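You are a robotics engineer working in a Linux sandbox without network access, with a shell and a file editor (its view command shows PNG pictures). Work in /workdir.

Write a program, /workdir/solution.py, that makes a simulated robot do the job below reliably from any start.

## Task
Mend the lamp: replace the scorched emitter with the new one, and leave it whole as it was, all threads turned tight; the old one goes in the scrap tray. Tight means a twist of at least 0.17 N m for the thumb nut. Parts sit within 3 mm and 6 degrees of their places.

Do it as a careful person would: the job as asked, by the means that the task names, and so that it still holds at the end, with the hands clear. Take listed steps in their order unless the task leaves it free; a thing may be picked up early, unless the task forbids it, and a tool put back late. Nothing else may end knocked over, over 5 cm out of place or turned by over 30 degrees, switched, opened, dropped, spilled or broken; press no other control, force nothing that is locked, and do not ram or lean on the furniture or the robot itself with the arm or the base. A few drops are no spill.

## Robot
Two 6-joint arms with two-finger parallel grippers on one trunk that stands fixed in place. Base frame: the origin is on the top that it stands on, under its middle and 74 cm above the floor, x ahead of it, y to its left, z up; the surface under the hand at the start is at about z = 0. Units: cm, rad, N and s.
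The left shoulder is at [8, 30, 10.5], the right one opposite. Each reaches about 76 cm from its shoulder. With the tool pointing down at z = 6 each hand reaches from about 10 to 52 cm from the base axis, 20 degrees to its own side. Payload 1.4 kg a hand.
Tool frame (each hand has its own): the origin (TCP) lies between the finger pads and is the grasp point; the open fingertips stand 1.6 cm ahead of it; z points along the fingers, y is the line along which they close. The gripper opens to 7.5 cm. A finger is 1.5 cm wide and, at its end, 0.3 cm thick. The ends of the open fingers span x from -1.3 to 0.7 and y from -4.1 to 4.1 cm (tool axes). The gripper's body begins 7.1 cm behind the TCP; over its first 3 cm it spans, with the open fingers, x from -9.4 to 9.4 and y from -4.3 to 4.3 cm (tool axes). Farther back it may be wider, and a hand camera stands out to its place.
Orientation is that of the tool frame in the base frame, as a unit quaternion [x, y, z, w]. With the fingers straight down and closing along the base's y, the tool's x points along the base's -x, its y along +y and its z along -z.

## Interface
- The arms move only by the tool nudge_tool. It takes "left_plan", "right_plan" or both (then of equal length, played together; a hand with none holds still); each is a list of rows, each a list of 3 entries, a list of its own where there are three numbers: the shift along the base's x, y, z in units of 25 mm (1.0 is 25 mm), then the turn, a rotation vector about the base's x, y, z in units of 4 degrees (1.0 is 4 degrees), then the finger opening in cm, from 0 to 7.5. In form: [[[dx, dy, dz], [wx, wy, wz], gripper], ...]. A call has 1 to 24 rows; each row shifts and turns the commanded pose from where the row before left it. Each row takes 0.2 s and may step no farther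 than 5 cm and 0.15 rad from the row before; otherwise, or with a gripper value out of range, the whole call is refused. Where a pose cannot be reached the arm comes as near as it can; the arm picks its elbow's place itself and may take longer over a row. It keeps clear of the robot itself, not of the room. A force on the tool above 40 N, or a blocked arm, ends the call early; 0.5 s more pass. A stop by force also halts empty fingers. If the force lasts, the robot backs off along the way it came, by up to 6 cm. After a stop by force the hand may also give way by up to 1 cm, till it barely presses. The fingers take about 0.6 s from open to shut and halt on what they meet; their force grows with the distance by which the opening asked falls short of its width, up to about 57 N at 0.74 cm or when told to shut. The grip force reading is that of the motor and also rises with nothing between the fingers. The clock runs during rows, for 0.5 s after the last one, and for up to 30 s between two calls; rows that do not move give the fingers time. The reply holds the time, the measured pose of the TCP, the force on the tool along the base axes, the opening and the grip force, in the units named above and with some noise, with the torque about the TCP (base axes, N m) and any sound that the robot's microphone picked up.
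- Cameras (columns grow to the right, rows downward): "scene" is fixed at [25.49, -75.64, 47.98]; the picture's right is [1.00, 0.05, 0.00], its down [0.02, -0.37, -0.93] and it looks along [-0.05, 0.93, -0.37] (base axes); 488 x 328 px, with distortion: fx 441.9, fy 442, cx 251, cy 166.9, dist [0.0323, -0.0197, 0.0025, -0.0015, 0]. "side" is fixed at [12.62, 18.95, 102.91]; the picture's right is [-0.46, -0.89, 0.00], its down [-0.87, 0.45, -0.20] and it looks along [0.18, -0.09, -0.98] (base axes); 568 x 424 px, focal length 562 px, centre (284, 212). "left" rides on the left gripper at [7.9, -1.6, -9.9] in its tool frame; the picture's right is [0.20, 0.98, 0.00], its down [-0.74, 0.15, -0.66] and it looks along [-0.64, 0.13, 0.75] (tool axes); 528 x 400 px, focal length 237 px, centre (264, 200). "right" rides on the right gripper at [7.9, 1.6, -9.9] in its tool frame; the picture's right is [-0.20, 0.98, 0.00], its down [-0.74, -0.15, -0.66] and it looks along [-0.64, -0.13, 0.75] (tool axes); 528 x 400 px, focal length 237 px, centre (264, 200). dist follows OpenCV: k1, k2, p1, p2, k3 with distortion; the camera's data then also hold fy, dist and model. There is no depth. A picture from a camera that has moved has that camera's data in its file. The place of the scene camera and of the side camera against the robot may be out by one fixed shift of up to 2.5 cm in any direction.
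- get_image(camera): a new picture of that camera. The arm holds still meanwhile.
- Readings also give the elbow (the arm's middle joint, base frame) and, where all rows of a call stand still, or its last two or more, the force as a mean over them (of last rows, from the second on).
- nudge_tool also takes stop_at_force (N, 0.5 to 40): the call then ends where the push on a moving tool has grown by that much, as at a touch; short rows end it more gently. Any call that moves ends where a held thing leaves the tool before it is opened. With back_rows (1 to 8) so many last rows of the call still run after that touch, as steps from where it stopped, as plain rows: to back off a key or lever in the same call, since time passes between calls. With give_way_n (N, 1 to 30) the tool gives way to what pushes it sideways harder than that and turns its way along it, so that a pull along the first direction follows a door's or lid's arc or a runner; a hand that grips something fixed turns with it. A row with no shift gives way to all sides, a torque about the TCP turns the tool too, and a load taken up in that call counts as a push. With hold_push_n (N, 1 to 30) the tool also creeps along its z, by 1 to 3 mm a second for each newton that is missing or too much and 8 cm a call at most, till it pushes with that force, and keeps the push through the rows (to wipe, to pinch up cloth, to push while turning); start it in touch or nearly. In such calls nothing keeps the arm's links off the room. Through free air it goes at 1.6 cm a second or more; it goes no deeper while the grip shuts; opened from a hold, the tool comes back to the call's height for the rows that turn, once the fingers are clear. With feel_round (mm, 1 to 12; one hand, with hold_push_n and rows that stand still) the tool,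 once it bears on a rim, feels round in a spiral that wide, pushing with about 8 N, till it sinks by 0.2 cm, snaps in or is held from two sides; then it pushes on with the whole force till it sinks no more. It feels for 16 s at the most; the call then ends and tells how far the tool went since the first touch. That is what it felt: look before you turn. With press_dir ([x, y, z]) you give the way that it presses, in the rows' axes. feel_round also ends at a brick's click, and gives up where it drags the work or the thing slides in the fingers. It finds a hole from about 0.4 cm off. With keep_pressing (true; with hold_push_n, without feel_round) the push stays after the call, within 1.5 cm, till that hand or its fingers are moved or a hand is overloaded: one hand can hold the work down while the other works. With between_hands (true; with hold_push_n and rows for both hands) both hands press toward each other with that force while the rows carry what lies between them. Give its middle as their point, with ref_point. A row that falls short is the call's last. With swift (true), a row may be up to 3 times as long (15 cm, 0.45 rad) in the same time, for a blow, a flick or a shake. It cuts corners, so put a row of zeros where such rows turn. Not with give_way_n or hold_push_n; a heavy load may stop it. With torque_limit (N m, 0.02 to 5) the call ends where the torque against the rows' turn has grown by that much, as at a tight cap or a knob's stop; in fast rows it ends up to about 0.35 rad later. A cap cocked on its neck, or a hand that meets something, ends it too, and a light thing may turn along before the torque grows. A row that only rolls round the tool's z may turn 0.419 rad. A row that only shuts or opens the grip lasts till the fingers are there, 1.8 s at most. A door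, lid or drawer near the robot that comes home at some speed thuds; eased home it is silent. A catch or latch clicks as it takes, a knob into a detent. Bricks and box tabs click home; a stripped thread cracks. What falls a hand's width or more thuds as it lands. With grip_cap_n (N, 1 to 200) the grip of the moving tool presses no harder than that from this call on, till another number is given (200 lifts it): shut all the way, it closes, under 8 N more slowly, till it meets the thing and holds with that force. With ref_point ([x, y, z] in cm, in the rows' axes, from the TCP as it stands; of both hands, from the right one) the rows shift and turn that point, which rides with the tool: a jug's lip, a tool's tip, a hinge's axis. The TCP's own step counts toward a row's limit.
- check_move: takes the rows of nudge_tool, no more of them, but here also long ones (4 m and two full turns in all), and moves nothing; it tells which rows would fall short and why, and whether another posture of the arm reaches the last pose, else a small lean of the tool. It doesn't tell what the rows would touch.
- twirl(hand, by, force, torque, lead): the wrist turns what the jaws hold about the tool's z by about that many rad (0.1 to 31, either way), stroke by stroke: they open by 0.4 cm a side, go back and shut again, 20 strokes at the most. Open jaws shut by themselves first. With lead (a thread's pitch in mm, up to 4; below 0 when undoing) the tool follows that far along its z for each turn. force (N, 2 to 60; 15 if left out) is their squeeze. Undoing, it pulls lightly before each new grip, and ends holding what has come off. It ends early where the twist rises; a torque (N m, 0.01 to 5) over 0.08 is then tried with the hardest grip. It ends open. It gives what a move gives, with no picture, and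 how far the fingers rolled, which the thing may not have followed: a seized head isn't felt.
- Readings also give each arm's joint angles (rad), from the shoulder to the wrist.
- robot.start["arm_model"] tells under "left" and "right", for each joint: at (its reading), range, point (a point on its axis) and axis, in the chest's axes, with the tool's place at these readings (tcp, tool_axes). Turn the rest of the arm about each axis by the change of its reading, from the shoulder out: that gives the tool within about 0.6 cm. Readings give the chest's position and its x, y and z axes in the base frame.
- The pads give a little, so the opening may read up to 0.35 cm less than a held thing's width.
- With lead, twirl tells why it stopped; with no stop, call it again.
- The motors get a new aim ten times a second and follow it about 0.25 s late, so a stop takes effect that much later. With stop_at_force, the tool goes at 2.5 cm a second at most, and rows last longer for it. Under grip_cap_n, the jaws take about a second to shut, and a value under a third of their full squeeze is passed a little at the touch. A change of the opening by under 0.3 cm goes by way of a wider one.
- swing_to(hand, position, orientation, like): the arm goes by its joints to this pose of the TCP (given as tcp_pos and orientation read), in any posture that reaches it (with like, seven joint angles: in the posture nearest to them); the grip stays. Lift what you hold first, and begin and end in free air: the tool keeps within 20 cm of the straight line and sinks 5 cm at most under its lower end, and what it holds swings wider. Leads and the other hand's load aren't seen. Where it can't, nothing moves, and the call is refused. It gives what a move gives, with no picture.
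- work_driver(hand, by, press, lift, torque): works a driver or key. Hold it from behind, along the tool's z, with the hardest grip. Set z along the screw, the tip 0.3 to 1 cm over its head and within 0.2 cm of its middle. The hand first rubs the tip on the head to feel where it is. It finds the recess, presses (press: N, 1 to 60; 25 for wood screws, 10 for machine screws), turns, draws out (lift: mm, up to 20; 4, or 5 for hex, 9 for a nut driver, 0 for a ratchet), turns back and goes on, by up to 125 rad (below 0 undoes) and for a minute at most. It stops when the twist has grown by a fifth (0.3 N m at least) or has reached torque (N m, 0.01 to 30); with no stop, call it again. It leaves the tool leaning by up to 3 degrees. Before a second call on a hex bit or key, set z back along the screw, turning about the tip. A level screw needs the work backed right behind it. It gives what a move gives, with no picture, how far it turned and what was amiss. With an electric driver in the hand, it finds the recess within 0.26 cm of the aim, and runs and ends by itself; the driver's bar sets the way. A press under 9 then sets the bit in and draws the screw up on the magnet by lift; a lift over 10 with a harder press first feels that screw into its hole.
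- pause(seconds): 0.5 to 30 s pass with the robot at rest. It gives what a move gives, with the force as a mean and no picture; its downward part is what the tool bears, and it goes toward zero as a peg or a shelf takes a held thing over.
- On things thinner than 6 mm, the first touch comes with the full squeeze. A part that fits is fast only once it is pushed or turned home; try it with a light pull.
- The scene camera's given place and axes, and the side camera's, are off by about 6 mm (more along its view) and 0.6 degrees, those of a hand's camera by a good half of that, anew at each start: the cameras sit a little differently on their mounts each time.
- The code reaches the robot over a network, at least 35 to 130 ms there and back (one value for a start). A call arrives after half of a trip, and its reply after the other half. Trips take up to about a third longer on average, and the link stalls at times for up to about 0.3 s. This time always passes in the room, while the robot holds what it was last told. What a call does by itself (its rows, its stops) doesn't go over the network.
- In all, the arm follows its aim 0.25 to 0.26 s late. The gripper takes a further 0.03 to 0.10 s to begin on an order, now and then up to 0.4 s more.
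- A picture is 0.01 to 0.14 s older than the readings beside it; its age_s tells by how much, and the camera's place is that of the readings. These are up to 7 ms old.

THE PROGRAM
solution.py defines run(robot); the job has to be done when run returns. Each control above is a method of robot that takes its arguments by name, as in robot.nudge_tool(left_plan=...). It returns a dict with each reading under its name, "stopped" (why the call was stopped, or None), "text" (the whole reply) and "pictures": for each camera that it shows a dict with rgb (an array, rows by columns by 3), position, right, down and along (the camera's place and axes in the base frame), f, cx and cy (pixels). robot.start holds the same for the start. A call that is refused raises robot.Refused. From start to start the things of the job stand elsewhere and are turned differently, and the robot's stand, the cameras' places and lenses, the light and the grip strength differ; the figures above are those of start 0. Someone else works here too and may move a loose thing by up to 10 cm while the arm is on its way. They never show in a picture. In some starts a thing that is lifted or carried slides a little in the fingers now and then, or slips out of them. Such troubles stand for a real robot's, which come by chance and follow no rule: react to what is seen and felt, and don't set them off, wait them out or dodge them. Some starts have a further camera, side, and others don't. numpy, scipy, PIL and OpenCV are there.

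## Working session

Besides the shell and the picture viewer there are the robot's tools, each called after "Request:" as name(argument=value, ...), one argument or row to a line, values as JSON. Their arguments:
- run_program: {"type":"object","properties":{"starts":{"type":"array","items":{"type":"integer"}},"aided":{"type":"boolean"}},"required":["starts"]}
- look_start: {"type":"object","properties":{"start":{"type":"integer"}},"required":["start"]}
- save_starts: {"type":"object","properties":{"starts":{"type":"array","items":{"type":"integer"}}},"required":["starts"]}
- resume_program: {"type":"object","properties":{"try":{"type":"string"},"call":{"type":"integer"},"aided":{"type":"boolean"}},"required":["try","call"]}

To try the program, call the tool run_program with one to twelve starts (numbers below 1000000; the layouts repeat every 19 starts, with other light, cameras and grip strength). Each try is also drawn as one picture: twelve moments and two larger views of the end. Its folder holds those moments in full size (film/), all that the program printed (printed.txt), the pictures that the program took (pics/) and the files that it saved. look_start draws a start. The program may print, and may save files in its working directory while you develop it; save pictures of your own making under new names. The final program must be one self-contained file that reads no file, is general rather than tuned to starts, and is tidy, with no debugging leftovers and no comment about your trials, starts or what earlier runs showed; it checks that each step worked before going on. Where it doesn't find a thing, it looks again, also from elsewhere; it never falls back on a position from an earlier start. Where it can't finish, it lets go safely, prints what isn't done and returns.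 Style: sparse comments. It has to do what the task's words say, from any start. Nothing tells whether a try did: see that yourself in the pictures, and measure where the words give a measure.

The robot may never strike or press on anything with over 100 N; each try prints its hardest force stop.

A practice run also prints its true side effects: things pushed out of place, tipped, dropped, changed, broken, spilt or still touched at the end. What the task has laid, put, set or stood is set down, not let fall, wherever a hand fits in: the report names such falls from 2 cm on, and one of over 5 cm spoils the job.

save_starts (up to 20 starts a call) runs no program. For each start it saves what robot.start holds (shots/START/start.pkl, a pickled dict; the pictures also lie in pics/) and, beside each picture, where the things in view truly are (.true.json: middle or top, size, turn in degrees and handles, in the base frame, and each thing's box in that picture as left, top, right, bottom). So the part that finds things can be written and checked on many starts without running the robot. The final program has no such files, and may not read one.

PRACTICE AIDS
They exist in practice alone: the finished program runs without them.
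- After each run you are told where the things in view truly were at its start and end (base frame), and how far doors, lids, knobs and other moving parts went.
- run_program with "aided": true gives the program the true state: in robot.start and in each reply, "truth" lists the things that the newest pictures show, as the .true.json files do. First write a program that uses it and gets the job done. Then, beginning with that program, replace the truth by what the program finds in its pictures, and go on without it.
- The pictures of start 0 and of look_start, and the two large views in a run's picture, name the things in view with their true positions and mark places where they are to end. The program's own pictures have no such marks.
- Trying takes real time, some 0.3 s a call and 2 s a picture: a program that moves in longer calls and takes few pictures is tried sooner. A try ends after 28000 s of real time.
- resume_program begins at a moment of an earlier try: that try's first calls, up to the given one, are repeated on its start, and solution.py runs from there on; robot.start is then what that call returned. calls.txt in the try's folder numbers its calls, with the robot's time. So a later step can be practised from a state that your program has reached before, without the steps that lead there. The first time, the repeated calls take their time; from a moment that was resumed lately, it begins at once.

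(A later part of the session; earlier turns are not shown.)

```bash
cd /workdir && cat src/g_job.py
```

```text
# ---------------------------------------------------------------- looking about

def find_lamp(view, foot):
    ground = grid(np.arange(5.0, 60), np.arange(-60.0, 60))
    ground = ground[(norm(ground[:, :2] - foot) < 46) & view.open_to_view(apply(view.world, ground + SINK_TOP * Z))]
    places = view.climb(LAMP, lying(LAMP, ground, [Z]), np.array([1, 1, 1, 0.3, 0.3, 1]))
    fit = max((view.refine(LAMP, T, T, springs(1, 0.1)) for T in places), key=lambda one: one.score)
    T = inv(view.world) @ fit.T
    brass = min(view.likeness(NUT, fit.T @ flat(0, y, NUT_FOOT))[0] for y in (-STUD_Y, STUD_Y))
    LOG('find_lamp', round(fit.support, 2), round(fit.count), round(brass, 2), round(view.likeness(LAMP, fit.T)[0], 2), T[:3, 3], round(tilt_of(T) / DEG, 1))
    upright = tilt_of(T) < 10 * DEG and abs(T[2, 3]) < 4
    return fit if upright and fit.support > 0.45 and fit.count > 150 and brass > 0.35 and view.likeness(LAMP, fit.T)[0] > 0.7 else None


def choose_hand(hands):
    """The hand nearest to the lamp, with a view from it and the lamp's fit in that. The other hand is parked."""
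    for hand in hands:
        hand.move(raised(hand.tool(), 2), hand.post(0, 26, 15), hand.post(-0.45, 22, 15))
    for inward, hand in itertools.product((0.55, 0.85, 0.2, -0.2), hands):
        hand.move(hand.post(inward, 24, 19, 0.35))
        view = hand.look()
        fit = find_lamp(view, hand.foot)
        if fit and (inv(view.world) @ fit.T)[1, 3] * hand.side > -2:
            idle = hands[hand is hands[0]]
            for place in np.linspace(idle.foot, idle.tool()[:2, 3], 5):
                hand.bench.fence(place, ARM_RADIUS)
            hand.bench.fence(hand.foot, FOOT_RADIUS, FOOT_HEIGHT)
            return hand, view, fit
        hand.park()
    raise Trouble('the lamp was not found')


class Worker:
    """Finds, picks up, sets down and fits loose parts."""

    def __init__(self, hand):
        self.hand, self.bench = hand, hand.bench

    def survey(self, view, fit):
        hand, bench = self.hand, self.bench
        shots, sightings = [view.shot], [(hand.q, fit)]

        def views():
            return (View(data, hand.mount, gap, q, hand.forward(q + hand.usual_bias)) for data, gap, q in shots)
        lamp = hand.calibrate(sightings, inv(view.world) @ fit.T)
        stations = ((0, 12, 15, 0), (-0.7, 10, 14, 0.3), (-1.6, 4, 14, 0), (0, 2, 13, 0), (1.6, 4, 14, 0), (0.7, 9, 13, 0))
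        for i, station in enumerate(stations):
            hand.move(hand.facing(lamp[:3, 3], *station), opening=3.0 if i < 2 else 7.5)
            view = hand.look(study=i < 2)
            shots.append(view.shot)
            fit = view.locate(LAMP, view.world @ lamp, springs(1, 0.05), reach=25)
            if fit.support > 0.45:
                sightings.append((hand.q, fit))
                lamp = hand.calibrate(sightings, lamp)
        if len(sightings) < 4:
            raise Trouble('the lamp could not be measured')
        lamp = max((lamp, lamp @ flat(0, 0, 0, np.pi)), key=lambda T: sum(
            view.refine(LAMP, view.world @ T, view.world @ T, springs(0.3, 0.02)).score for view in views()))
        places = [flat(0, 0), flat(0, 0, SINK_TOP), flat(0, 0, FRAME_FOOT), flat(0, STUD_Y, NUT_FOOT), flat(0, -STUD_Y, NUT_FOOT)]
        for thing, place in zip([bench.lamp, bench.old, bench.frame] + bench.nuts, places):
            thing.pose, thing.lost, thing.mounted = lamp @ place, False, thing in (bench.old, bench.frame)
        for post in ((1.0, 22, 16), (0.6, 14, 14), (-0.1, 14, 14), (0.0, 24, 16)):
            hand.move(hand.post(*post))
            shots.append(hand.look().shot)
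        for view in views():
            bench.chart(view)
        for thing in (bench.tray, bench.new):
            spotted = [(bench.spot(thing, view), thing.pose) for view in views()]
            spotted = [(fit.score, T) for fit, T in spotted if fit and T[2, 3] < 0.5]
            if spotted:
                thing.pose = max(spotted, key=lambda pair: pair[0])[1]
            else:
                self.find(thing)
            bench.chart()
        bench.mark_leaflet()

    def viewpoints(self, thing):
        hand = self.hand
        places = ([] if thing.pose is None else [thing.middle()]) + [self.bench.lamp.middle()]
        for place, (turn, back) in itertools.product(places, ((0, 5), (1.6, 2), (-1.6, 2))):
            yield hand.facing(place, turn, back, 14)
        for (radius, lean), inward in itertools.product(((22, 0), (34, 0.2), (14, 0)), (1.0, 0.5, 0.0, -0.5)):
            yield hand.post(inward, radius, 15, lean)
        for inward, turn in itertools.product((0.9, 0.0), (-1.8, 1.8)):
            yield hand.post(inward, 18, 15) @ flat(0, 0, 0, turn)

    def find(self, thing, view=None):
        hand, bench = self.hand, self.bench
        thing.lost, thing.mounted = True, False
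        thing.side_unknown |= thing is bench.frame and not (thing.settled and tilt_of(thing.pose) < 0.2)
        for view in filter(None, itertools.chain([view or hand.look()], map(hand.look_from, list(self.viewpoints(thing))))):
            bench.chart(view)
            if bench.spot(thing, view) and self.confirm(thing, view):
                if thing is bench.frame and thing.pose[2, 2] < 0:
                    thing.pose = thing.pose @ FRAME_FLIP
                LOG('FOUND', thing.name, thing.pose[:3, 3], round(yaw_of(thing.pose) / DEG), round(tilt_of(thing.pose) / DEG))
                return
        thing.mirages, thing.settled = [], thing is bench.tray
        raise Trouble(f'the {thing.name} was not found')

    def confirm(self, thing, view):
        """Looks at a thing just spotted from other sides, till one pose fits the views."""
        hand, bench, place = self.hand, self.bench, thing.middle()
        seen_from = wrap(np.arctan2(*(place - inv(view.world)[:3, 3])[1::-1]) - hand.bearing(place))
        turns = [turn for turn in (0, -1.0, 1.0, -1.7, 1.7) if abs(turn - seen_from) > 0.6][:3]
        views, guesses, sure = [view], [thing.pose] + thing.twins(thing.pose), False
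        for view in filter(None, (hand.look_from(hand.facing(place, turn, 2, place[2] + 5)) for turn in turns)):
            bench.chart(view)
            views.append(view)
            if bench.spot(thing, view):
                guesses += [thing.pose] + thing.twins(thing.pose)
            fits = bench.weigh(thing, guesses, views)
            bar = 61 + 8 * (min(thing.model.radius, 5) - len(fits))
            sure = len(fits) > 1 and any(fit.support > 0.45 and fit.score > bar for fit in fits)
            LOG('confirm', sure, thing.middle(), round(tilt_of(thing.pose) / DEG), len(views), [(round(fit.support, 2), round(fit.score)) for fit in fits])
            if sure and len(fits) == len(views) and (len(views) > 2 or bench.resting(thing, thing.pose) is not None):
                break
            if len(fits) < len(views) - 1:
                break
        thing.lost = not sure
        thing.mirages += [] if sure else [place]
        return sure

    def sight(self, thing, twins=False):
        """Looks at a thing from close by. If it is not in its place, finds it and returns False."""
        view = self.hand.look()
        self.bench.chart(view)
        fit = self.bench.track(thing, view, twins, twins)
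        if fit:
            self.hand.anchor(thing.pose @ inv(fit.T) @ self.hand.mount)
        else:
            thing.mirages.append(thing.middle())
            self.find(thing, view)
        return fit is not None

    # ------------------------------------------------------------ picking up

    def grips(self, part):
        """(cost, tool pose, width) for the ways to grip the part as it lies."""
        T, body = part.pose, part.model.solids[-1].points
        waist, R, scrap = body.mean(axis=0), part.pose[:3, :3], part is self.bench.old
        closings = [(s * R[:, i], cost) for i, cost in enumerate((0, 0.6, 0.3 if scrap else 1.2)) for s in (-1, 1)]
        if part.model is NUT:
            closings[:4] = [(R @ rot(k * np.pi / 8 * Z) @ X, 0) for k in range(16)]
        # A tilted part can also be taken by its edges, with the fingers level.
        closings += [(unit(y * (1, 1, 0)), cost + 0.8) for y, cost in closings if 0.15 < abs(y[2]) < 0.7]
        shifts = (0, -2.5, 2.5) if part.model is FRAME else (0,) if part.model is NUT else (0, -1, 1)
        for y, cost in closings:
            width = np.ptp(apply(T, part.model.outline) @ y)
            if abs(y[2]) > 0.75 or width > 6:
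                continue
            down = unit(y * y[2] - Z)
            square = np.arctan2(np.cross(down, -R[:, 2]) @ y, -down @ R[:, 2])
            along = unit(np.cross(y, R[:, 2])) if abs(y @ R[:, 2]) < 0.5 else R[:, 1]
            for roll in np.r_[np.clip(square, -0.95, 0.95), np.arange(-0.9, 0.91, 0.06)]:
                z = rot(roll * y) @ down
                tool = pose(apply(T, waist), np.c_[np.cross(y, z), y, z]) @ pose((-0.1, 0, -1.1))
                sunk = tool[2, 3] + min(tool[2, :3] @ (x, 0, TIP) for x in FINGER_CUTS[0][1:3]) - apply(T, waist)[2] + waist[2]
                turn = abs(wrap(heading_of(tool) - self.hand.bearing(T[:3, 3])))
                habit = part.grip is not None and part.model is not NUT and y @ R @ part.grip[:3, 1] > 0.9
                fumbled = sum(apart(S, tool) < 4 for S in part.fumbles)
                total = cost + angle_between(z, -Z if scrap else -R[:, 2]) + 0.02 * turn ** 2 - 0.1 * habit + 0.4 * fumbled
                for shift, rise in itertools.product(shifts, (0.22, 0.45, 0.8)):
                    yield total + 0.4 * rise + 0.1 * abs(shift), pose(shift * along + (rise - sunk) * Z) @ tool, width

    def above(self, part, T, height=1.0):
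        """T drawn back between the fingers' faces till their tips are that high over the part."""
        y = T[:3, 1]
        way = unit(Z - y * y[2])
        return pose(way * (part.span()[1] + height - apply(T, TIP * Z)[2]) / way[2]) @ T

    def shows(self, part, T):
        """Whether the camera sees most of the part from the tool's pose T."""
        eye, points = apply(T, inv(self.hand.mount)[:3, 3]), apply(part.pose, part.model.specks[::4, :3])
        hidden = [other.model.hides(apply(inv(other.pose), eye), apply(inv(other.pose), points)) for other in self.bench.known(part)]
        return np.any(hidden, axis=0).mean() < 0.4

    def choose_grip(self, part):
        hand, barred = self.hand, []
        for cost, T, width in sorted(self.grips(part), key=lambda grip: grip[0]):
            if any(apart(S, T) < 2 for S in barred):
                continue
            for opening in (width + 1.4, width + 0.7):
                if hand.slack(T, opening, part) < 0 or hand.slack(T, width, part) < -0.1 or not self.shows(part, T):
                    continue
                hover = self.above(part, T)
                way_in = [pose(p, T[:3, :3]) for p in np.linspace(T[:3, 3], hover[:3, 3], 4)[1:]] + [raised(hover, h) for h in (1.5, 3)]
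                if all(hand.slack(S, opening, part) > 0 for S in way_in) and hand.reaches(T, way_in[-1]):
                    if hand.way_to(hover, opening):
                        LOG('grip', part.name, round(cost, 2), round(opening - width, 1), T[:3, 3], round(heading_of(T), 2), round(np.pi - tilt_of(T), 2))
                        return inv(part.pose) @ T, width, opening
                    barred.append(T)
        return None

    def slides(self, part):
        """(cost, shift) for the best slide of the part in each direction that is open."""
        hand, bench, skin = self.hand, self.bench, apply(part.pose, part.model.specks[:, :3])
        free = remoteness(bench.heights > 0)
        grips = sorted(self.grips(part), key=lambda grip: grip[0])[:90:3]

        def gaps(shift):
            return np.array([bench.distance(skin + shift, [other]) for other in bench.known(part)] + [free[bench.cells(skin + shift)]])

        def cost(shift):
            stuck = all(hand.slack(pose(shift) @ T, width + 2.4, part) < 0 for _, T, width in grips)
            remote = max(abs(norm((part.middle() + shift)[:2] - hand.foot) - 29) - 9, 0)
            return 2 * stuck + 0.2 * remote + 0.03 * norm(shift) - gaps(shift).min(axis=0).clip(0, 6).mean() / 2
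        # The part may rub along the lamp, which is fixed, but along nothing else.
        least = np.minimum(gaps(0).min(axis=1), 0.8)
        least[0] -= 0.4
        for angle in yaw_of(bench.lamp.pose) + np.arange(16) * np.pi / 8:
            shifts = np.outer(np.arange(1, 10), rot(angle * Z) @ X)
            shifts = list(itertools.takewhile(lambda shift: (gaps(shift).min(axis=1) >= least).all(), shifts))[2:]
            if shifts:
                yield min(((cost(shift), shift) for shift in shifts), key=lambda slide: slide[0])

    def pushes(self, part):
        """(cost, tool pose, stroke) for the ways in which the shut fingers can slide the part along."""
        middle, bearing, (foot, top) = part.middle(), self.hand.bearing(part.middle()), part.span()
        for cost, shift in self.slides(part):
            way = unit(shift)
            tip = middle - (((middle - apply(part.pose, part.model.outline)) @ way).max() + 1.5) * way
            for turn, lean, rise in itertools.product(np.linspace(-2, 2, 13), (0, 0.25, 0.5), (0.35, 0.55, 0.8, 1.1)):
                T = downward((*tip[:2], foot + rise), bearing, lean) @ flat(0, 0, -TIP, turn)
                # The fingers' slanted back would ride up on the part.
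                if foot + rise < top - 0.4 and T[:3, 0] @ way > -0.4:
                    yield cost + lean + rise + 0.3 * abs((way @ T[:3, :2]).prod()), T, shift + 0.9 * way

    def shove(self, part):
        """Slides a part on the table to a roomier place, if the fingers get behind it."""
        hand = self.hand
        for _, T, stroke in sorted(self.pushes(part) if part.span()[0] < 2 else [], key=lambda push: push[0]):
            hover = raised(T, part.span()[1] + 1 - apply(T, TIP * Z)[2])
            stops = [T] + [pose(share * stroke) @ T for share in (0.25, 0.5, 0.75, 1)] + [pose(0.9 * stroke) @ hover]
            if all(hand.slack(S, 0.5, part) > 0 for S in stops + [hover]) and hand.reaches(*stops) and hand.way_to(hover, 0.5):
                LOG('shove', part.name, part.middle(), T[:3, 3], round(heading_of(T), 2), round(np.pi - tilt_of(T), 2), stroke)
                before = part.middle()
                hand.travel(hover, 0.5)
                if not self.shows(part, hover) or self.sight(part):
                    hand.move(*(pose((part.middle() - before) * (1, 1, 0)) @ S for S in [hover] + stops), pace=0.8)
                    part.pose, part.settled, part.fumbles = pose(stroke) @ part.pose, False, []
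                    self.find(part)
                return True
        return False

    def pick(self, part):
        hand, planned = self.hand, None
        if part.lost:
            self.find(part)
        for attempt in range(16):
            fresh = planned is None or apart(planned, part.pose) > 0.8 + 0.08 * attempt
            if fresh:
< truncated lines 255-319 >
...    hand.hold(part, inv(part.pose) @ hand.tool())
                return True
            hand.fingers(opening)
        hand.move(back, pace=1)
        self.sight(part, twins=True)
        return False

    def lift(self, height):
        hand, part = self.hand, self.hand.held
        q, before = hand.q, hand.tool()
        for more in (0, 0.6):
            hand.move(raised(before, height + more), pace=0.5)
            if not part or hand.tool()[2, 3] > before[2, 3] + height - 0.9:
                return
        hand.send([q])
        hand.held = None
        raise Trouble(f'the {part.name} is stuck')

    def back_off(self):
        """After a mishap: frees the fingers of anything that they are not meant to hold, and rises."""
        hand = self.hand
        if not hand.held and hand.gap > hand.opening + 0.2:
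            hand.fingers(min(hand.gap + 1.2, 7.5))
        self.lift(np.clip(13 - hand.tool()[2, 3], 0, 3))

    def let_go(self):
        hand, part = self.hand, self.hand.held
        hand.send([hand.q])
        hand.held = None
        opening = next((hand.gap + more for more in (1.3, 0.9) if hand.slack(raised(hand.tool(), 0.5), hand.gap + more, part) > 0), hand.gap + 0.6)
        hand.move(self.above(part, hand.tool(), 1.8), opening=opening, pace=0.8)

    def held_squarely(self):
        part = self.hand.held
        tips = apply(part.grip, TIP * Z)
        if part.model is NUT:
            return tilt_of(part.grip) > np.pi - 0.12 and norm(tips[:2]) < 0.6 and -0.2 < tips[2] < 1.1
        return tilt_of(part.grip) > np.pi - 0.25 and abs(part.grip[0, 1]) > 0.9 and tips[2] > -0.1

    # ------------------------------------------------------------ setting down

    def attitudes(self, any_side):
        """(cost, the tool's turn at heading zero) with which the held part comes to rest, the more upright the cheaper."""
        part = self.hand.held
        slants = [(0, leeway) for leeway in (0, 0.09, 0.18, 0.3, 0.45, 0.8, 1.0)] + [(0.25, 0.3), (0.45, 0.5)]
        # A part that is held by its faces can only be tipped onto one of them. One on edge must not topple.
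        most_flat = 1.0 if abs(part.grip[2, 1]) > 0.8 else 0.5
        most_on_edge = 0.5 if any_side else 0 if part.model is FRAME else 0.2
        for up, (lean, leeway) in itertools.product((Z, X, -X, Y, -Y, -Z), slants):
            R = downward((0, 0, 0), 0, lean)[:3, :3]
            turn = swing(R @ part.grip[:3, :3].T @ up, Z)
            if leeway <= (most_flat if up[2] else most_on_edge):
                yield (0 if any_side else 20) * (1 - up[2]) + 6 * leeway + norm(turn), rot(unit(turn) * max(norm(turn) - leeway, 0)) @ R

    def over(self, spot, R):
        """The tool's pose with that turn at which the held part touches down, its middle over the spot."""
        part = self.hand.held
        T = pose(R=R) @ inv(part.grip)
        return pose(spot - np.r_[apply(T, part.model.middle)[:2], apply(T, part.model.outline)[:, 2].min()], R)

    def choose_landing(self, spots, costs, any_side):
        hand, bench, part = self.hand, self.bench, self.hand.held
        fingers, options = gripper_points(hand.gap + 1.4), []
        points = np.vstack([fingers, apply(inv(part.grip), part.model.outline)])
        for cost, R in self.attitudes(any_side):
            if (apply(self.over(np.zeros(3), R), fingers)[:, 2] + 0.1 > np.minimum(0.1 * (TIP - fingers[:, 2]), 0.6)).all():
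                for i, turn in itertools.product(np.argsort(costs)[:80], np.linspace(-1.8, 1.8, 13)):
                    heading = hand.bearing(spots[i]) + turn
                    options.append((cost + costs[i] + 0.1 * turn ** 2 + 0.3 * abs(wrap(heading - heading_of(hand.tool()))), i, heading, R))
        for choosy, (_, i, heading, R) in itertools.product((not any_side, False), sorted(options, key=lambda option: option[0])):
            T = self.over(spots[i], rot(heading * Z) @ R)
            top = (T @ inv(part.grip))[:3, 2]
            if choosy and top[2] < 0.7:
                # A part that is not upright yet needs room for a leaning grip.
                way, lean = (heading, 0.84) if top[2] < -0.7 else (np.arctan2(-top[1], -top[0]), 0.6 if part.model is FRAME else 0.78)
                regrip = downward(spots[i] + 2.4 * Z, way, lean)
                if not all(hand.slack(pose(d) @ regrip, 6, part) > 0 for d in (X, -X, Y, -Y)) or not hand.reaches(regrip):
                    continue
            if bench.clearance(apply(raised(T, 1.0), points), part).min() > 0.85 and hand.reaches(raised(T, -1), raised(T, 4.5 if any_side else 3)):
                if hand.slack(raised(T, 0.3), hand.gap + 1.4, part) > 0:
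                    return spots[i], T[:3, :3]
        raise Trouble(f'there is no room for the {part.name}')

    def touch_down(self, T):
        hand = self.hand
        for depth in (0.5, 1.0, 1.6):
            hand.move(raised(T, -depth), pace=0.5)
            LOG('down', round(hand.tool()[2, 3] - T[2, 3], 2), depth)
            if hand.tool()[2, 3] > T[2, 3] - depth + 0.25:
                break
        self.let_go()

    def set_aside(self):
        """Sets the held part down on a roomy spot of the table."""
        hand, bench, part = self.hand, self.bench, self.hand.held
        for _ in range(4):
            free = remoteness(~bench.bare | (bench.heights > 0)).ravel()
            room = np.minimum(free, bench.distance(CELLS + 0.5 * Z, bench.known(part))) - part.model.radius
            radius, from_lamp = norm(CELLS[:, :2] - hand.foot), norm(CELLS - bench.lamp.middle())
            costs = 0.04 * norm(CELLS - part.middle()) + 0.07 * from_lamp + ((radius - 28) / 8) ** 2
            costs += 0.8 * np.maximum(5 - room, 0) + 0.5 * np.maximum(22 - norm(CELLS), 0) + 0.2 * np.maximum(from_lamp - 36, 0)
            good = (room > 1.5) & (radius < 45) & (from_lamp < 45) & (CELLS % 2 == 0).all(axis=1)
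            spot, R = self.choose_landing(CELLS[good], costs[good], False)
            LOG('aside', part.name, spot)
            hand.travel(raised(self.over(spot, R), 3))
            view = hand.look()
            around = CELLS[norm(CELLS - spot) < part.model.radius + 1]
            points = apply(view.world, around)
            taken = view.open_to_view(points, bench.others(view)) & ~view.colours[TABLE][view.pixels(points)]
            LOG('taken', taken.sum(), len(taken))
            if taken.sum() < 3 + 0.1 * len(around):
                if part.side_unknown and self.held_squarely():
                    part.side_unknown = False
                    hand.hold(part, part.grip if view.glass_on_top(view.world @ part.pose) else FRAME_FLIP @ part.grip)
                self.touch_down(self.over(spot, R))
                part.settled = tilt_of(part.pose) < 0.2
                part.settled = self.sight(part, twins=True)
                return
            bench.bare[bench.cells(around[taken])] = False
            bench.chart()
        raise Trouble(f'there is no room for the {part.name}')

    def in_tray(self, part):
        """Looks into the tray, where the part shows as a patch that is not red."""
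        hand, bench, tray = self.hand, self.bench, self.bench.tray
        floor = grid(np.arange(-4, 4.1, 0.25), np.arange(-5.5, 5.6, 0.25)) + 0.5 * Z
        for back, lean in ((3, 0), (6, 0.2), (10, 0.4), (14, 0.5)):
            view = hand.look_from(hand.facing(tray.middle(), 0, back, 12, lean))
            fit = view and bench.track(tray, view)
            if fit:
                view.world, points = fit.T @ inv(tray.pose), apply(fit.T, floor)
                patch = view.open_to_view(points, bench.others(view, part)) & ~view.colours[RED][view.pixels(points)]
                LOG('patch', patch.sum())
                if part.lost and patch.sum() > 50:
                    part.pose = tray.pose @ pose(floor[patch].mean(axis=0))
                part.lost, part.settled = patch.sum() <= 50, patch.sum() > 50
                return part.settled
            if view:
                self.find(tray, view)
        raise Trouble('the scrap tray cannot be looked into')

    def discard(self, part):
        hand, tray = self.hand, self.bench.tray
        if not hand.held:
            if part.settled and self.in_tray(part):
                return
            try:
                self.pick(part)
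            except Trouble:
                # What has fallen into the tray is set down anew only if the fingers get at it.
                self.back_off()
                if part.mounted or not self.in_tray(part):
                    raise
                return
            self.lift(1.5)
        inside, landing = grid(np.linspace(-1.6, 1.6, 5), np.linspace(-3, 3, 7)) + 0.4 * Z, None
        for _ in range(8):
            if tray.lost:
                self.find(tray)
            if landing is None:
                spot, R = self.choose_landing(apply(tray.pose, inside), 0.3 * norm(inside), True)
                landing = apply(inv(tray.pose), spot)
            T, before = self.over(apply(tray.pose, landing), R), tray.pose
            hand.travel(raised(T, 4.2))
            if not self.sight(tray) or apart(before, tray.pose) > 1:
                landing = None
                continue
            T = self.over(apply(tray.pose, landing), R)
            hand.move(raised(T, 3), raised(T, 1.5), pace=0.8)
            self.touch_down(T)
            if self.in_tray(part):
                return
            break
        raise Trouble(f'the {part.name} is not in the scrap tray')

    # ------------------------------------------------------------ fitting parts

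    def take_squarely(self, part):
        """Picks the part up, by way of the table as often as it takes to turn it upright."""
        for _ in range(6):
            if not self.hand.held:
                self.pick(part)
                self.lift(1.5)
            self.hand.look()
            LOG('held', apply(part.grip, TIP * Z), round(180 - tilt_of(part.grip) / DEG, 1))
            if self.held_squarely() and not part.side_unknown:
                return
            self.set_aside()
        raise Trouble(f'the {part.name} could not be gripped squarely')

    def miss(self, part, seat):
        """The held part's shift and turn from its seat, as a new picture shows them."""
        self.hand.look_at_lamp()
        if part.model is NUT:
            spin = flat(0, 0, 0, yaw_of(inv(seat) @ part.pose))
            part.grip, part.pose = spin @ part.grip, part.pose @ inv(spin)
        miss = twist_of(inv(seat) @ part.pose)
        LOG('miss', miss / (1, 1, 1, DEG, DEG, DEG))
        if not self.held_squarely() and miss[2] > 0.3:
            raise Trouble(f'the {part.name} slid in the fingers')
        return miss

    def caught(self, nut, seat):
        """Whether the stud's tip has caught the held nut. If so, the tip tells its distance better than the picture does."""
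        hand = self.hand
        miss, ray = (seat - nut.pose)[:3, 3], unit((nut.pose - hand.tool() @ inv(hand.mount))[:3, 3])
        LOG('caught', miss - (miss @ ray) * ray, round(miss @ ray, 2), round(tilt_of(nut.pose) / DEG, 1))
        if norm(np.cross(miss, ray)) > 0.13 or norm(miss) > 0.35:
            return False
        nut.grip = inv(pose((miss @ ray) * ray) @ nut.pose) @ hand.tool()
        hand.anchor(pose(miss) @ nut.pose @ nut.grip)
        return True

    def thread(self, part, seat, tips):
        """Brings the held part's holes onto the pins or studs, which stand that high over the seat. Returns the seat as turned."""
        hand = self.hand
        turns = np.arange(0, 2 * np.pi, np.pi / 12 if part.model is NUT else np.pi)
        wanted = STROKE if part.model is NUT else 0

        def cost(T):
            tool = T @ inv(part.grip)
            turn = abs(wrap(heading_of(tool) - hand.bearing(T[:3, 3]) - wanted))
            return turn + 10 * (not hand.reaches(tool, raised(tool, 3))) - (part.model is FRAME and np.allclose(T, seat))
        seat = min((seat @ flat(0, 0, 0, turn) for turn in turns), key=cost)
        hand.travel(raised(seat, STUD_TOP + 1.2 - seat[2, 3]) @ part.grip)
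        slack, pressed = 0.045, False
        for _ in range(50):
            miss = self.miss(part, seat)
            off, over = norm(miss[:2]) + 0.7 * part.model.radius * abs(miss[5]), miss[2] - tips
            if part.model is NUT and pressed and self.caught(part, seat):
                return seat
            pressed = False
            if part.model is not NUT and over < -0.12 and off < 0.25:
                hand.move(raised(hand.tool(), -miss[2] - 0.3), pace=0.4)
                if self.miss(part, seat)[2] < 0.3:
                    return seat
                self.lift(tips + 0.5)
            elif over < 0.45 and off < slack + 0.03 * (over < 0.1) and norm(miss[3:5]) < 2.5 * DEG:
                # The shoulder alone lowers the hand with the least swerve.
                hand.hop(-(max(over, 0.15) + 0.3) / hand.jacobian(hand.q)[1][2, 1] * np.eye(6)[1])
                slack, pressed = 0.045, True
            elif over < 0.06:
                self.lift(0.35 - over)
            else:
                height = 0.3 if off < 0.3 or over < 0.5 else 0.6
                goal = raised(seat, tips + height) @ part.grip
                if over > height + 0.35:
                    hand.move(goal, pace=max(0.2, over / 5))
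                else:
                    hand.correct(goal, inv(part.grip)[:3, 3], 0.12, 1.5 * DEG)
                slack = min(slack + 0.003, 0.09)
        raise Trouble(f'the {part.name} does not go onto its seat')

    def seated(self, part, height):
        """Looks whether the part sits in the middle of the lamp at that height."""
        part.mounted = False
        view = self.hand.look_at_lamp()
        others = self.bench.others(view, part)
        seat = min((self.bench.lamp.pose @ flat(0, 0, height, turn) for turn in (0, np.pi)),
                   key=lambda T: abs(yaw_of(inv(T) @ part.pose)))
        fit = view.locate(part.model, view.world @ seat, springs(0.3, 0.05), others)
        miss = twist_of(inv(view.world @ seat) @ fit.T)
        LOG('seated', part.name, miss / (1, 1, 1, DEG, DEG, DEG))
        part.lost = not self.bench.judge(part, view, fit, others) or norm(miss[:3]) > 0.3 or norm(miss[3:]) > 5 * DEG
        part.mounted = not part.lost
        part.pose = seat @ flat(miss[0], miss[1], 0, miss[5]) if part.mounted else seat
        return part.mounted

    def fit(self, part, height, tips):
        self.take_squarely(part)
        self.thread(part, self.bench.lamp.pose @ flat(0, 0, height), tips - height)
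        self.let_go()
        if not self.seated(part, height):
            raise Trouble(f'the {part.name} is not on its seat')

    def clear_away(self, part):
        """Gets the part off the lamp and onto the table."""
        if not self.hand.held:
            if part.lost:
                self.find(part)
            if part.span()[1] < 4.5:
                return
            self.pick(part)
            self.lift(2.5)
        self.set_aside()
```

```bash
cd /workdir && sed -n 250,322p src/g_job.py && cat src/h_nuts.py
```

```text
        if part.lost:
            self.find(part)
        for attempt in range(16):
            fresh = planned is None or apart(planned, part.pose) > 0.8 + 0.08 * attempt
            if fresh:
                planned, choice = None, self.choose_grip(part)
                if (not choice or len(part.fumbles) > 2) and self.shove(part):
                    continue
                if not choice:
                    break
                planned, (grip, width, opening) = part.pose, choice
            hover = self.above(part, part.pose @ grip)
            miss = twist_of(pose(-TIP * Z) @ inv(hand.tool()) @ hover @ pose(TIP * Z))
            if norm(miss[:3]) > 1.2 or norm(miss[3:]) > 0.15 or hand.opening != opening:
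                # Till the hand has got there, the grip counts as one that failed.
                part.fumbles.append(planned @ grip)
                hand.travel(hover, opening)
                part.fumbles.pop()
            elif norm(miss[:2]) > 0.15 + 0.02 * attempt or norm(miss[3:]) > 0.035 + 0.004 * attempt or attempt == 0:
                hand.correct(hover, TIP * Z, 0.3, 1.3 * DEG)
            else:
                hand.move(part.pose @ grip, pace=0.6)
                if self.close_on(part, grip, width):
                    return
                part.fumbles, planned = part.fumbles + [planned @ grip], None
                continue
            if not self.sight(part, twins=fresh and attempt < 4):
                part.fumbles, planned = part.fumbles + [planned @ grip], None
        part.lost = True
        part.mirages.append(part.middle())
        raise Trouble(f'the {part.name} could not be gripped')

    def straddle(self, part, grip):
        """Whether the part shows between the open fingers, which are then put right."""
        hand, expected = self.hand, part.middle()
        for _ in range(3):
            view = hand.look()
            # Metal loses its colour in the hand's shadow.
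            view.colours[WARM] = view.colours[OPAQUE]
            fit = self.bench.track(part, view)
            if not fit or norm(part.middle() - expected) > 0.6:
                return False
            hand.anchor(part.pose @ inv(fit.T) @ hand.mount)
            LOG('at', twist_of(inv(part.pose @ grip) @ hand.tool()) / (1, 1, 1, DEG, DEG, DEG))
            size = (abs(apply(inv(hand.tool()) @ part.pose @ grip, TIP * Z) - TIP * Z) / (0.2, 0.35, 0.13)).max()
            if size > 1:
                hand.correct(part.pose @ grip, TIP * Z, 0.1)
            if size < 2:
                break
        return True

    def close_on(self, part, grip, width):
        hand = self.hand
        back, opening = self.above(part, hand.tool(), 2), hand.opening
        if self.straddle(part, grip):
            part.settled = False
            hand.fingers(max(width - 0.9, 0))
            LOG('closed', hand.gap, width)
            if hand.gap < hand.opening + 0.2 and abs(grip[2, 1]) > 0.15 and part.model is not NUT:
                # Squeezed by its edges, a tilted part rears up till the fingers have its faces.
                turn = rot(swing(Z, grip[:3, 1] * np.sign(grip[2, 1])))
                foot, part.pose = part.span()[0], part.pose @ pose(part.model.middle, turn) @ pose(-part.model.middle)
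                part.pose, width = raised(part.pose, foot - part.span()[0]), np.ptp(part.model.outline[:, 2])
                hand.fingers(width - 0.9)
                LOG('SAYS reared', hand.gap, width)
            if part.model in EMITTERS and min(width, hand.gap) > 3 and (hand.gap > 3.75) != (width > 3.75):
                # The fingers tell an emitter's length from its width better than the picture does.
                part.pose, width = part.pose @ flat(0, 0, 0, np.pi / 2), 7.6 - width
            if abs(hand.gap - width + 0.1) < 0.3:
                hand.hold(part, inv(part.pose) @ hand.tool())
                return True
            hand.fingers(opening)
        hand.move(back, pace=1)


# ---------------------------------------------------------------- the thumb nuts

STROKE, LEAD = 1.7, 0.1 / (2 * np.pi)  # a stroke turns the hand from -STROKE to STROKE; cm per rad
THREAD = 0.61  # a nut comes off this high over its seat
NUT_GRIP = downward((0.1, 0, 1.87), 0)
NUT_OPEN, NUT_SHUT = 3.7, 1.5
TIGHT = 0.38  # N m beyond the friction, well over the 0.17 asked for


class Stud:
    """Turns a nut on one stud. Heights count from the nut's seat, angles from the middle of a stroke."""

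    def __init__(self, worker, nut):
        self.worker, self.hand, self.bench, self.nut = worker, worker.hand, worker.bench, nut
        self.seat = flat(*nut.pose[:3, 3], self.hand.bearing(nut.pose[:3, 3]))
        self.height, self.angle, self.friction = 0.0, 0.0, []

    def place(self, angle, height=None):
        return self.seat @ flat(0, 0, self.height if height is None else height, angle)

    def carries_nut(self):
        if self.nut.lost:
            self.worker.find(self.nut)
        off = inv(self.seat) @ self.nut.pose
        return not self.hand.held and norm(off[:2, 3]) < 0.6 and abs(off[2, 3]) < THREAD + 0.5 and tilt_of(off) < 0.15

    def measure(self):
        view, nut = self.hand.look_at_lamp(), self.nut
        others = self.bench.others(view, nut)
        fit = view.locate(NUT, view.world @ self.place(0), springs((0.01, 0.01, 0.2), 0.002), others, 10)
        if not self.bench.judge(nut, view, fit, others):
            nut.lost = True
            raise Trouble('a thumb nut is not on its stud')
        height = (inv(view.world @ self.seat) @ fit.T)[2, 3]
        LOG('nut', round(self.height, 3), round(height, 3), twist_of(inv(self.place(self.angle) @ NUT_GRIP) @ self.hand.tool()) / (1, 1, 1, DEG, DEG, DEG))
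        if abs(height - self.height) > 0.18:
            self.height = height
        nut.pose, nut.lost = self.place(0), False

    def line_up(self, over=0.0):
        for attempt in range(5):
            self.measure()
            goal = raised(self.place(self.angle), over) @ NUT_GRIP
            miss = twist_of(pose(-Z) @ inv(self.hand.tool()) @ goal @ pose(Z))
            size = max(norm(miss[:3]) / 0.18, norm(miss[3:5]) / (1.5 * DEG))
            if size > 1:
                self.hand.correct(goal, Z)
            if size < 2:
                return
        raise Trouble('the hand does not come to the thumb nut')

    def approach(self, angle):
        self.angle = angle
        self.hand.travel(raised(self.place(angle), 2.2) @ NUT_GRIP, NUT_OPEN)
        self.line_up(2.2)
        self.hand.move(self.place(angle) @ NUT_GRIP, pace=0.6)

    def leave(self):
        self.hand.send([self.hand.q])
        self.hand.move(raised(self.hand.tool(), 3.2), opening=NUT_OPEN, pace=1)

    def turn(self, angle, opening=None, grip=NUT_GRIP, press=0.0):
        """Swings the hand round the stud, with the nut unless the fingers are open. Returns the twist against the turn."""
        hand, path, q = self.hand, [], self.hand.q
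        height = self.height + (0 if opening == NUT_OPEN else LEAD * (angle - self.angle))
        n = 1 + int(abs(angle - self.angle) / (0.3 if opening == NUT_OPEN else 0.25))
        for at, level in np.linspace((self.angle, self.height), (angle, height), n + 1)[1:]:
            q = hand.solve(self.place(at, level - press) @ grip, q)
            if q is None:
                raise Trouble('a thumb nut is out of reach')
            path.append(q)
        reply = hand.follow(path, opening=opening, swift=True)
        twist = -np.sign(angle - self.angle) * reply[hand.name + '_torque'][2]
        LOG('turn', round(angle, 2), 'twist', twist, 'gap', hand.gap, reply[hand.name + '_force'])
        self.angle, self.height = angle, height
        return twist

    def comes_off(self, grip=None):
        """Pulls lightly at the gripped nut, and ends holding it if it is free."""
        hand, nut = self.hand, self.nut
        q, before = hand.q, hand.tool()
        hand.hold(nut, inv(self.place(self.angle)) @ before if grip is None else grip)
        hand.move(raised(before, 1.2), pace=0.5)
        LOG('pull', round(hand.tool()[2, 3] - before[2, 3], 2), hand.reply[hand.name + '_force'])
        if hand.tool()[2, 3] < before[2, 3] + 0.45:
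            hand.held, nut.pose = None, self.place(0)
            hand.send([q])
        return hand.held is nut

    def undo(self):
        if self.carries_nut():
            self.approach(-STROKE)
            for _ in range(20):
                self.line_up()
                self.turn(STROKE, NUT_SHUT)
                if self.height > THREAD and self.comes_off():
                    self.worker.lift(1.0)
                    break
                self.turn(-STROKE, NUT_OPEN)
            else:
                raise Trouble('a thumb nut does not come off')
        self.worker.clear_away(self.nut)

    def start(self):
        """Sets the nut on the stud and turns it till the thread holds it."""
        for _ in range(3):
            self.worker.take_squarely(self.nut)
            seat = self.worker.thread(self.nut, self.place(0, THREAD), STUD_TOP - NUT_FOOT - THREAD)
            self.angle, self.height = yaw_of(inv(self.seat) @ seat), THREAD
            self.hand.held, self.nut.pose = None, seat
            self.turn(-STROKE, grip=self.nut.grip, press=0.3)
            if not self.comes_off(self.nut.grip):
                return
        raise Trouble('a thumb nut does not take its thread')

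    def run_down(self):
        """Screws the nut on till it is just short of the frame, which would tip under one nut alone."""
        if self.carries_nut():
            self.approach(STROKE)
        else:
            self.start()
            self.turn(STROKE, NUT_OPEN)
        for _ in range(20):
            self.line_up()
            left = (self.height - 0.025) / LEAD
            if left < 0.5:
                return self.leave()
            twist = self.turn(STROKE - min(left, 2 * STROKE), NUT_SHUT)
            self.friction.append(twist)
            if left < 2 * STROKE or (twist > np.median(self.friction) + 0.25 and self.height < 0.15):
                return self.leave()
            if self.height > THREAD - 0.04 and self.comes_off():
                self.start()
            self.turn(STROKE, NUT_OPEN)
        raise Trouble('a thumb nut does not run down')

    def tighten(self, wanted):
        """Turns in ever smaller steps till the twist is reached or the fingers slip. Returns the angle that it took."""
        friction, turned = np.clip(np.median(self.friction or [0.1]), 0.03, 0.2), 0.0
        self.approach(0.9)
        for _ in range(8):
            self.line_up()
            self.hand.fingers(NUT_SHUT)
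            twist = peak = 0.0
            while self.angle > -STROKE + 0.3:
                by = np.clip((wanted - twist) / 1.2, 0.07, min(0.3, 0.07 + turned))
                twist, turned = self.turn(self.angle - by) - friction, turned + by
                peak = max(peak, twist)
                if twist >= wanted or (peak > 0.3 and twist < peak - 0.1):
                    self.leave()
                    return turned
            self.hand.send([self.hand.q])
            self.turn(0.9, NUT_OPEN)
        raise Trouble('a thumb nut does not get tight')


# ---------------------------------------------------------------- the job

def tighten_evenly(studs):
    for stud in studs[::-1]:
        stud.tighten(TIGHT / 2)
    for i in range(8):
        if studs[1 - i % 2].tighten(TIGHT) < 0.3 and i > 0:
            return
    raise Trouble('the thumb nuts do not stay tight')


def inspect_lamp(worker, studs):
    hand, bench = worker.hand, worker.bench
    hand.travel(hand.facing(bench.lamp.middle(), 0, 1, 13), 7.5)
    if not worker.seated(bench.frame, FRAME_FOOT):
        raise Trouble('the window frame is not on its seat')
    for stud in studs:
        stud.measure()
        if stud.height > 0.2:
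            raise Trouble('a thumb nut is not down on the window frame')


def persist(worker, action, tries=10):
    for attempt in range(tries):
        try:
            if attempt:
                worker.back_off()
            return action()
        except Exception:
            LOG('TROUBLE', WHY())
            if attempt == tries - 1:
                raise


def withdraw(worker):
    """Sets down what the hand still holds and takes the hand out of the way."""
    hand = worker.hand
    if hand.held:
        worker.set_aside()
    hand.travel(hand.post(-0.45, 22, 15), 7.5)


def run(robot):
    bench = Bench()
    try:
        hand, view, fit = choose_hand([Hand(robot, name, bench) for name in ('right', 'left')])
        worker = Worker(hand)
        worker.survey(view, fit)
    except Exception as trouble:
        print(f'Nothing is done: {trouble}.')
        return
    studs = [Stud(worker, nut) for nut in bench.nuts]
    steps = [('take off the first thumb nut', studs[0].undo),
             ('take off the second thumb nut', studs[1].undo),
             ('lift off the window frame', lambda: worker.clear_away(bench.frame)),
             ('put the scorched emitter in the scrap tray', lambda: worker.discard(bench.old)),
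             ('fit the new emitter', lambda: worker.fit(bench.new, SINK_TOP, PIN_TOP)),
             ('put the window frame back', lambda: worker.fit(bench.frame, FRAME_FOOT, STUD_TOP)),
             ('screw on the first thumb nut', studs[0].run_down),
             ('screw on the second thumb nut', studs[1].run_down),
             ('tighten the thumb nuts', lambda: tighten_evenly(studs)),
             ('check the lamp', lambda: inspect_lamp(worker, studs)),
             ('check the scrap tray', lambda: worker.discard(bench.old))]
    try:
        while steps:
            LOG('STEP', steps[0][0])
            hand.relax()
            persist(worker, steps[0][1])
            del steps[0]
        print('The lamp is mended.')
    except Exception as trouble:
        print(f'Stopped: {trouble}. Not done: {", ".join(name for name, _ in steps)}.')
    try:
        if steps:
            worker.back_off()
        persist(worker, lambda: withdraw(worker), 3)
    except Exception as trouble:
        print(f'The hand is not clear: {trouble}.')
    LOG('DONE')
```

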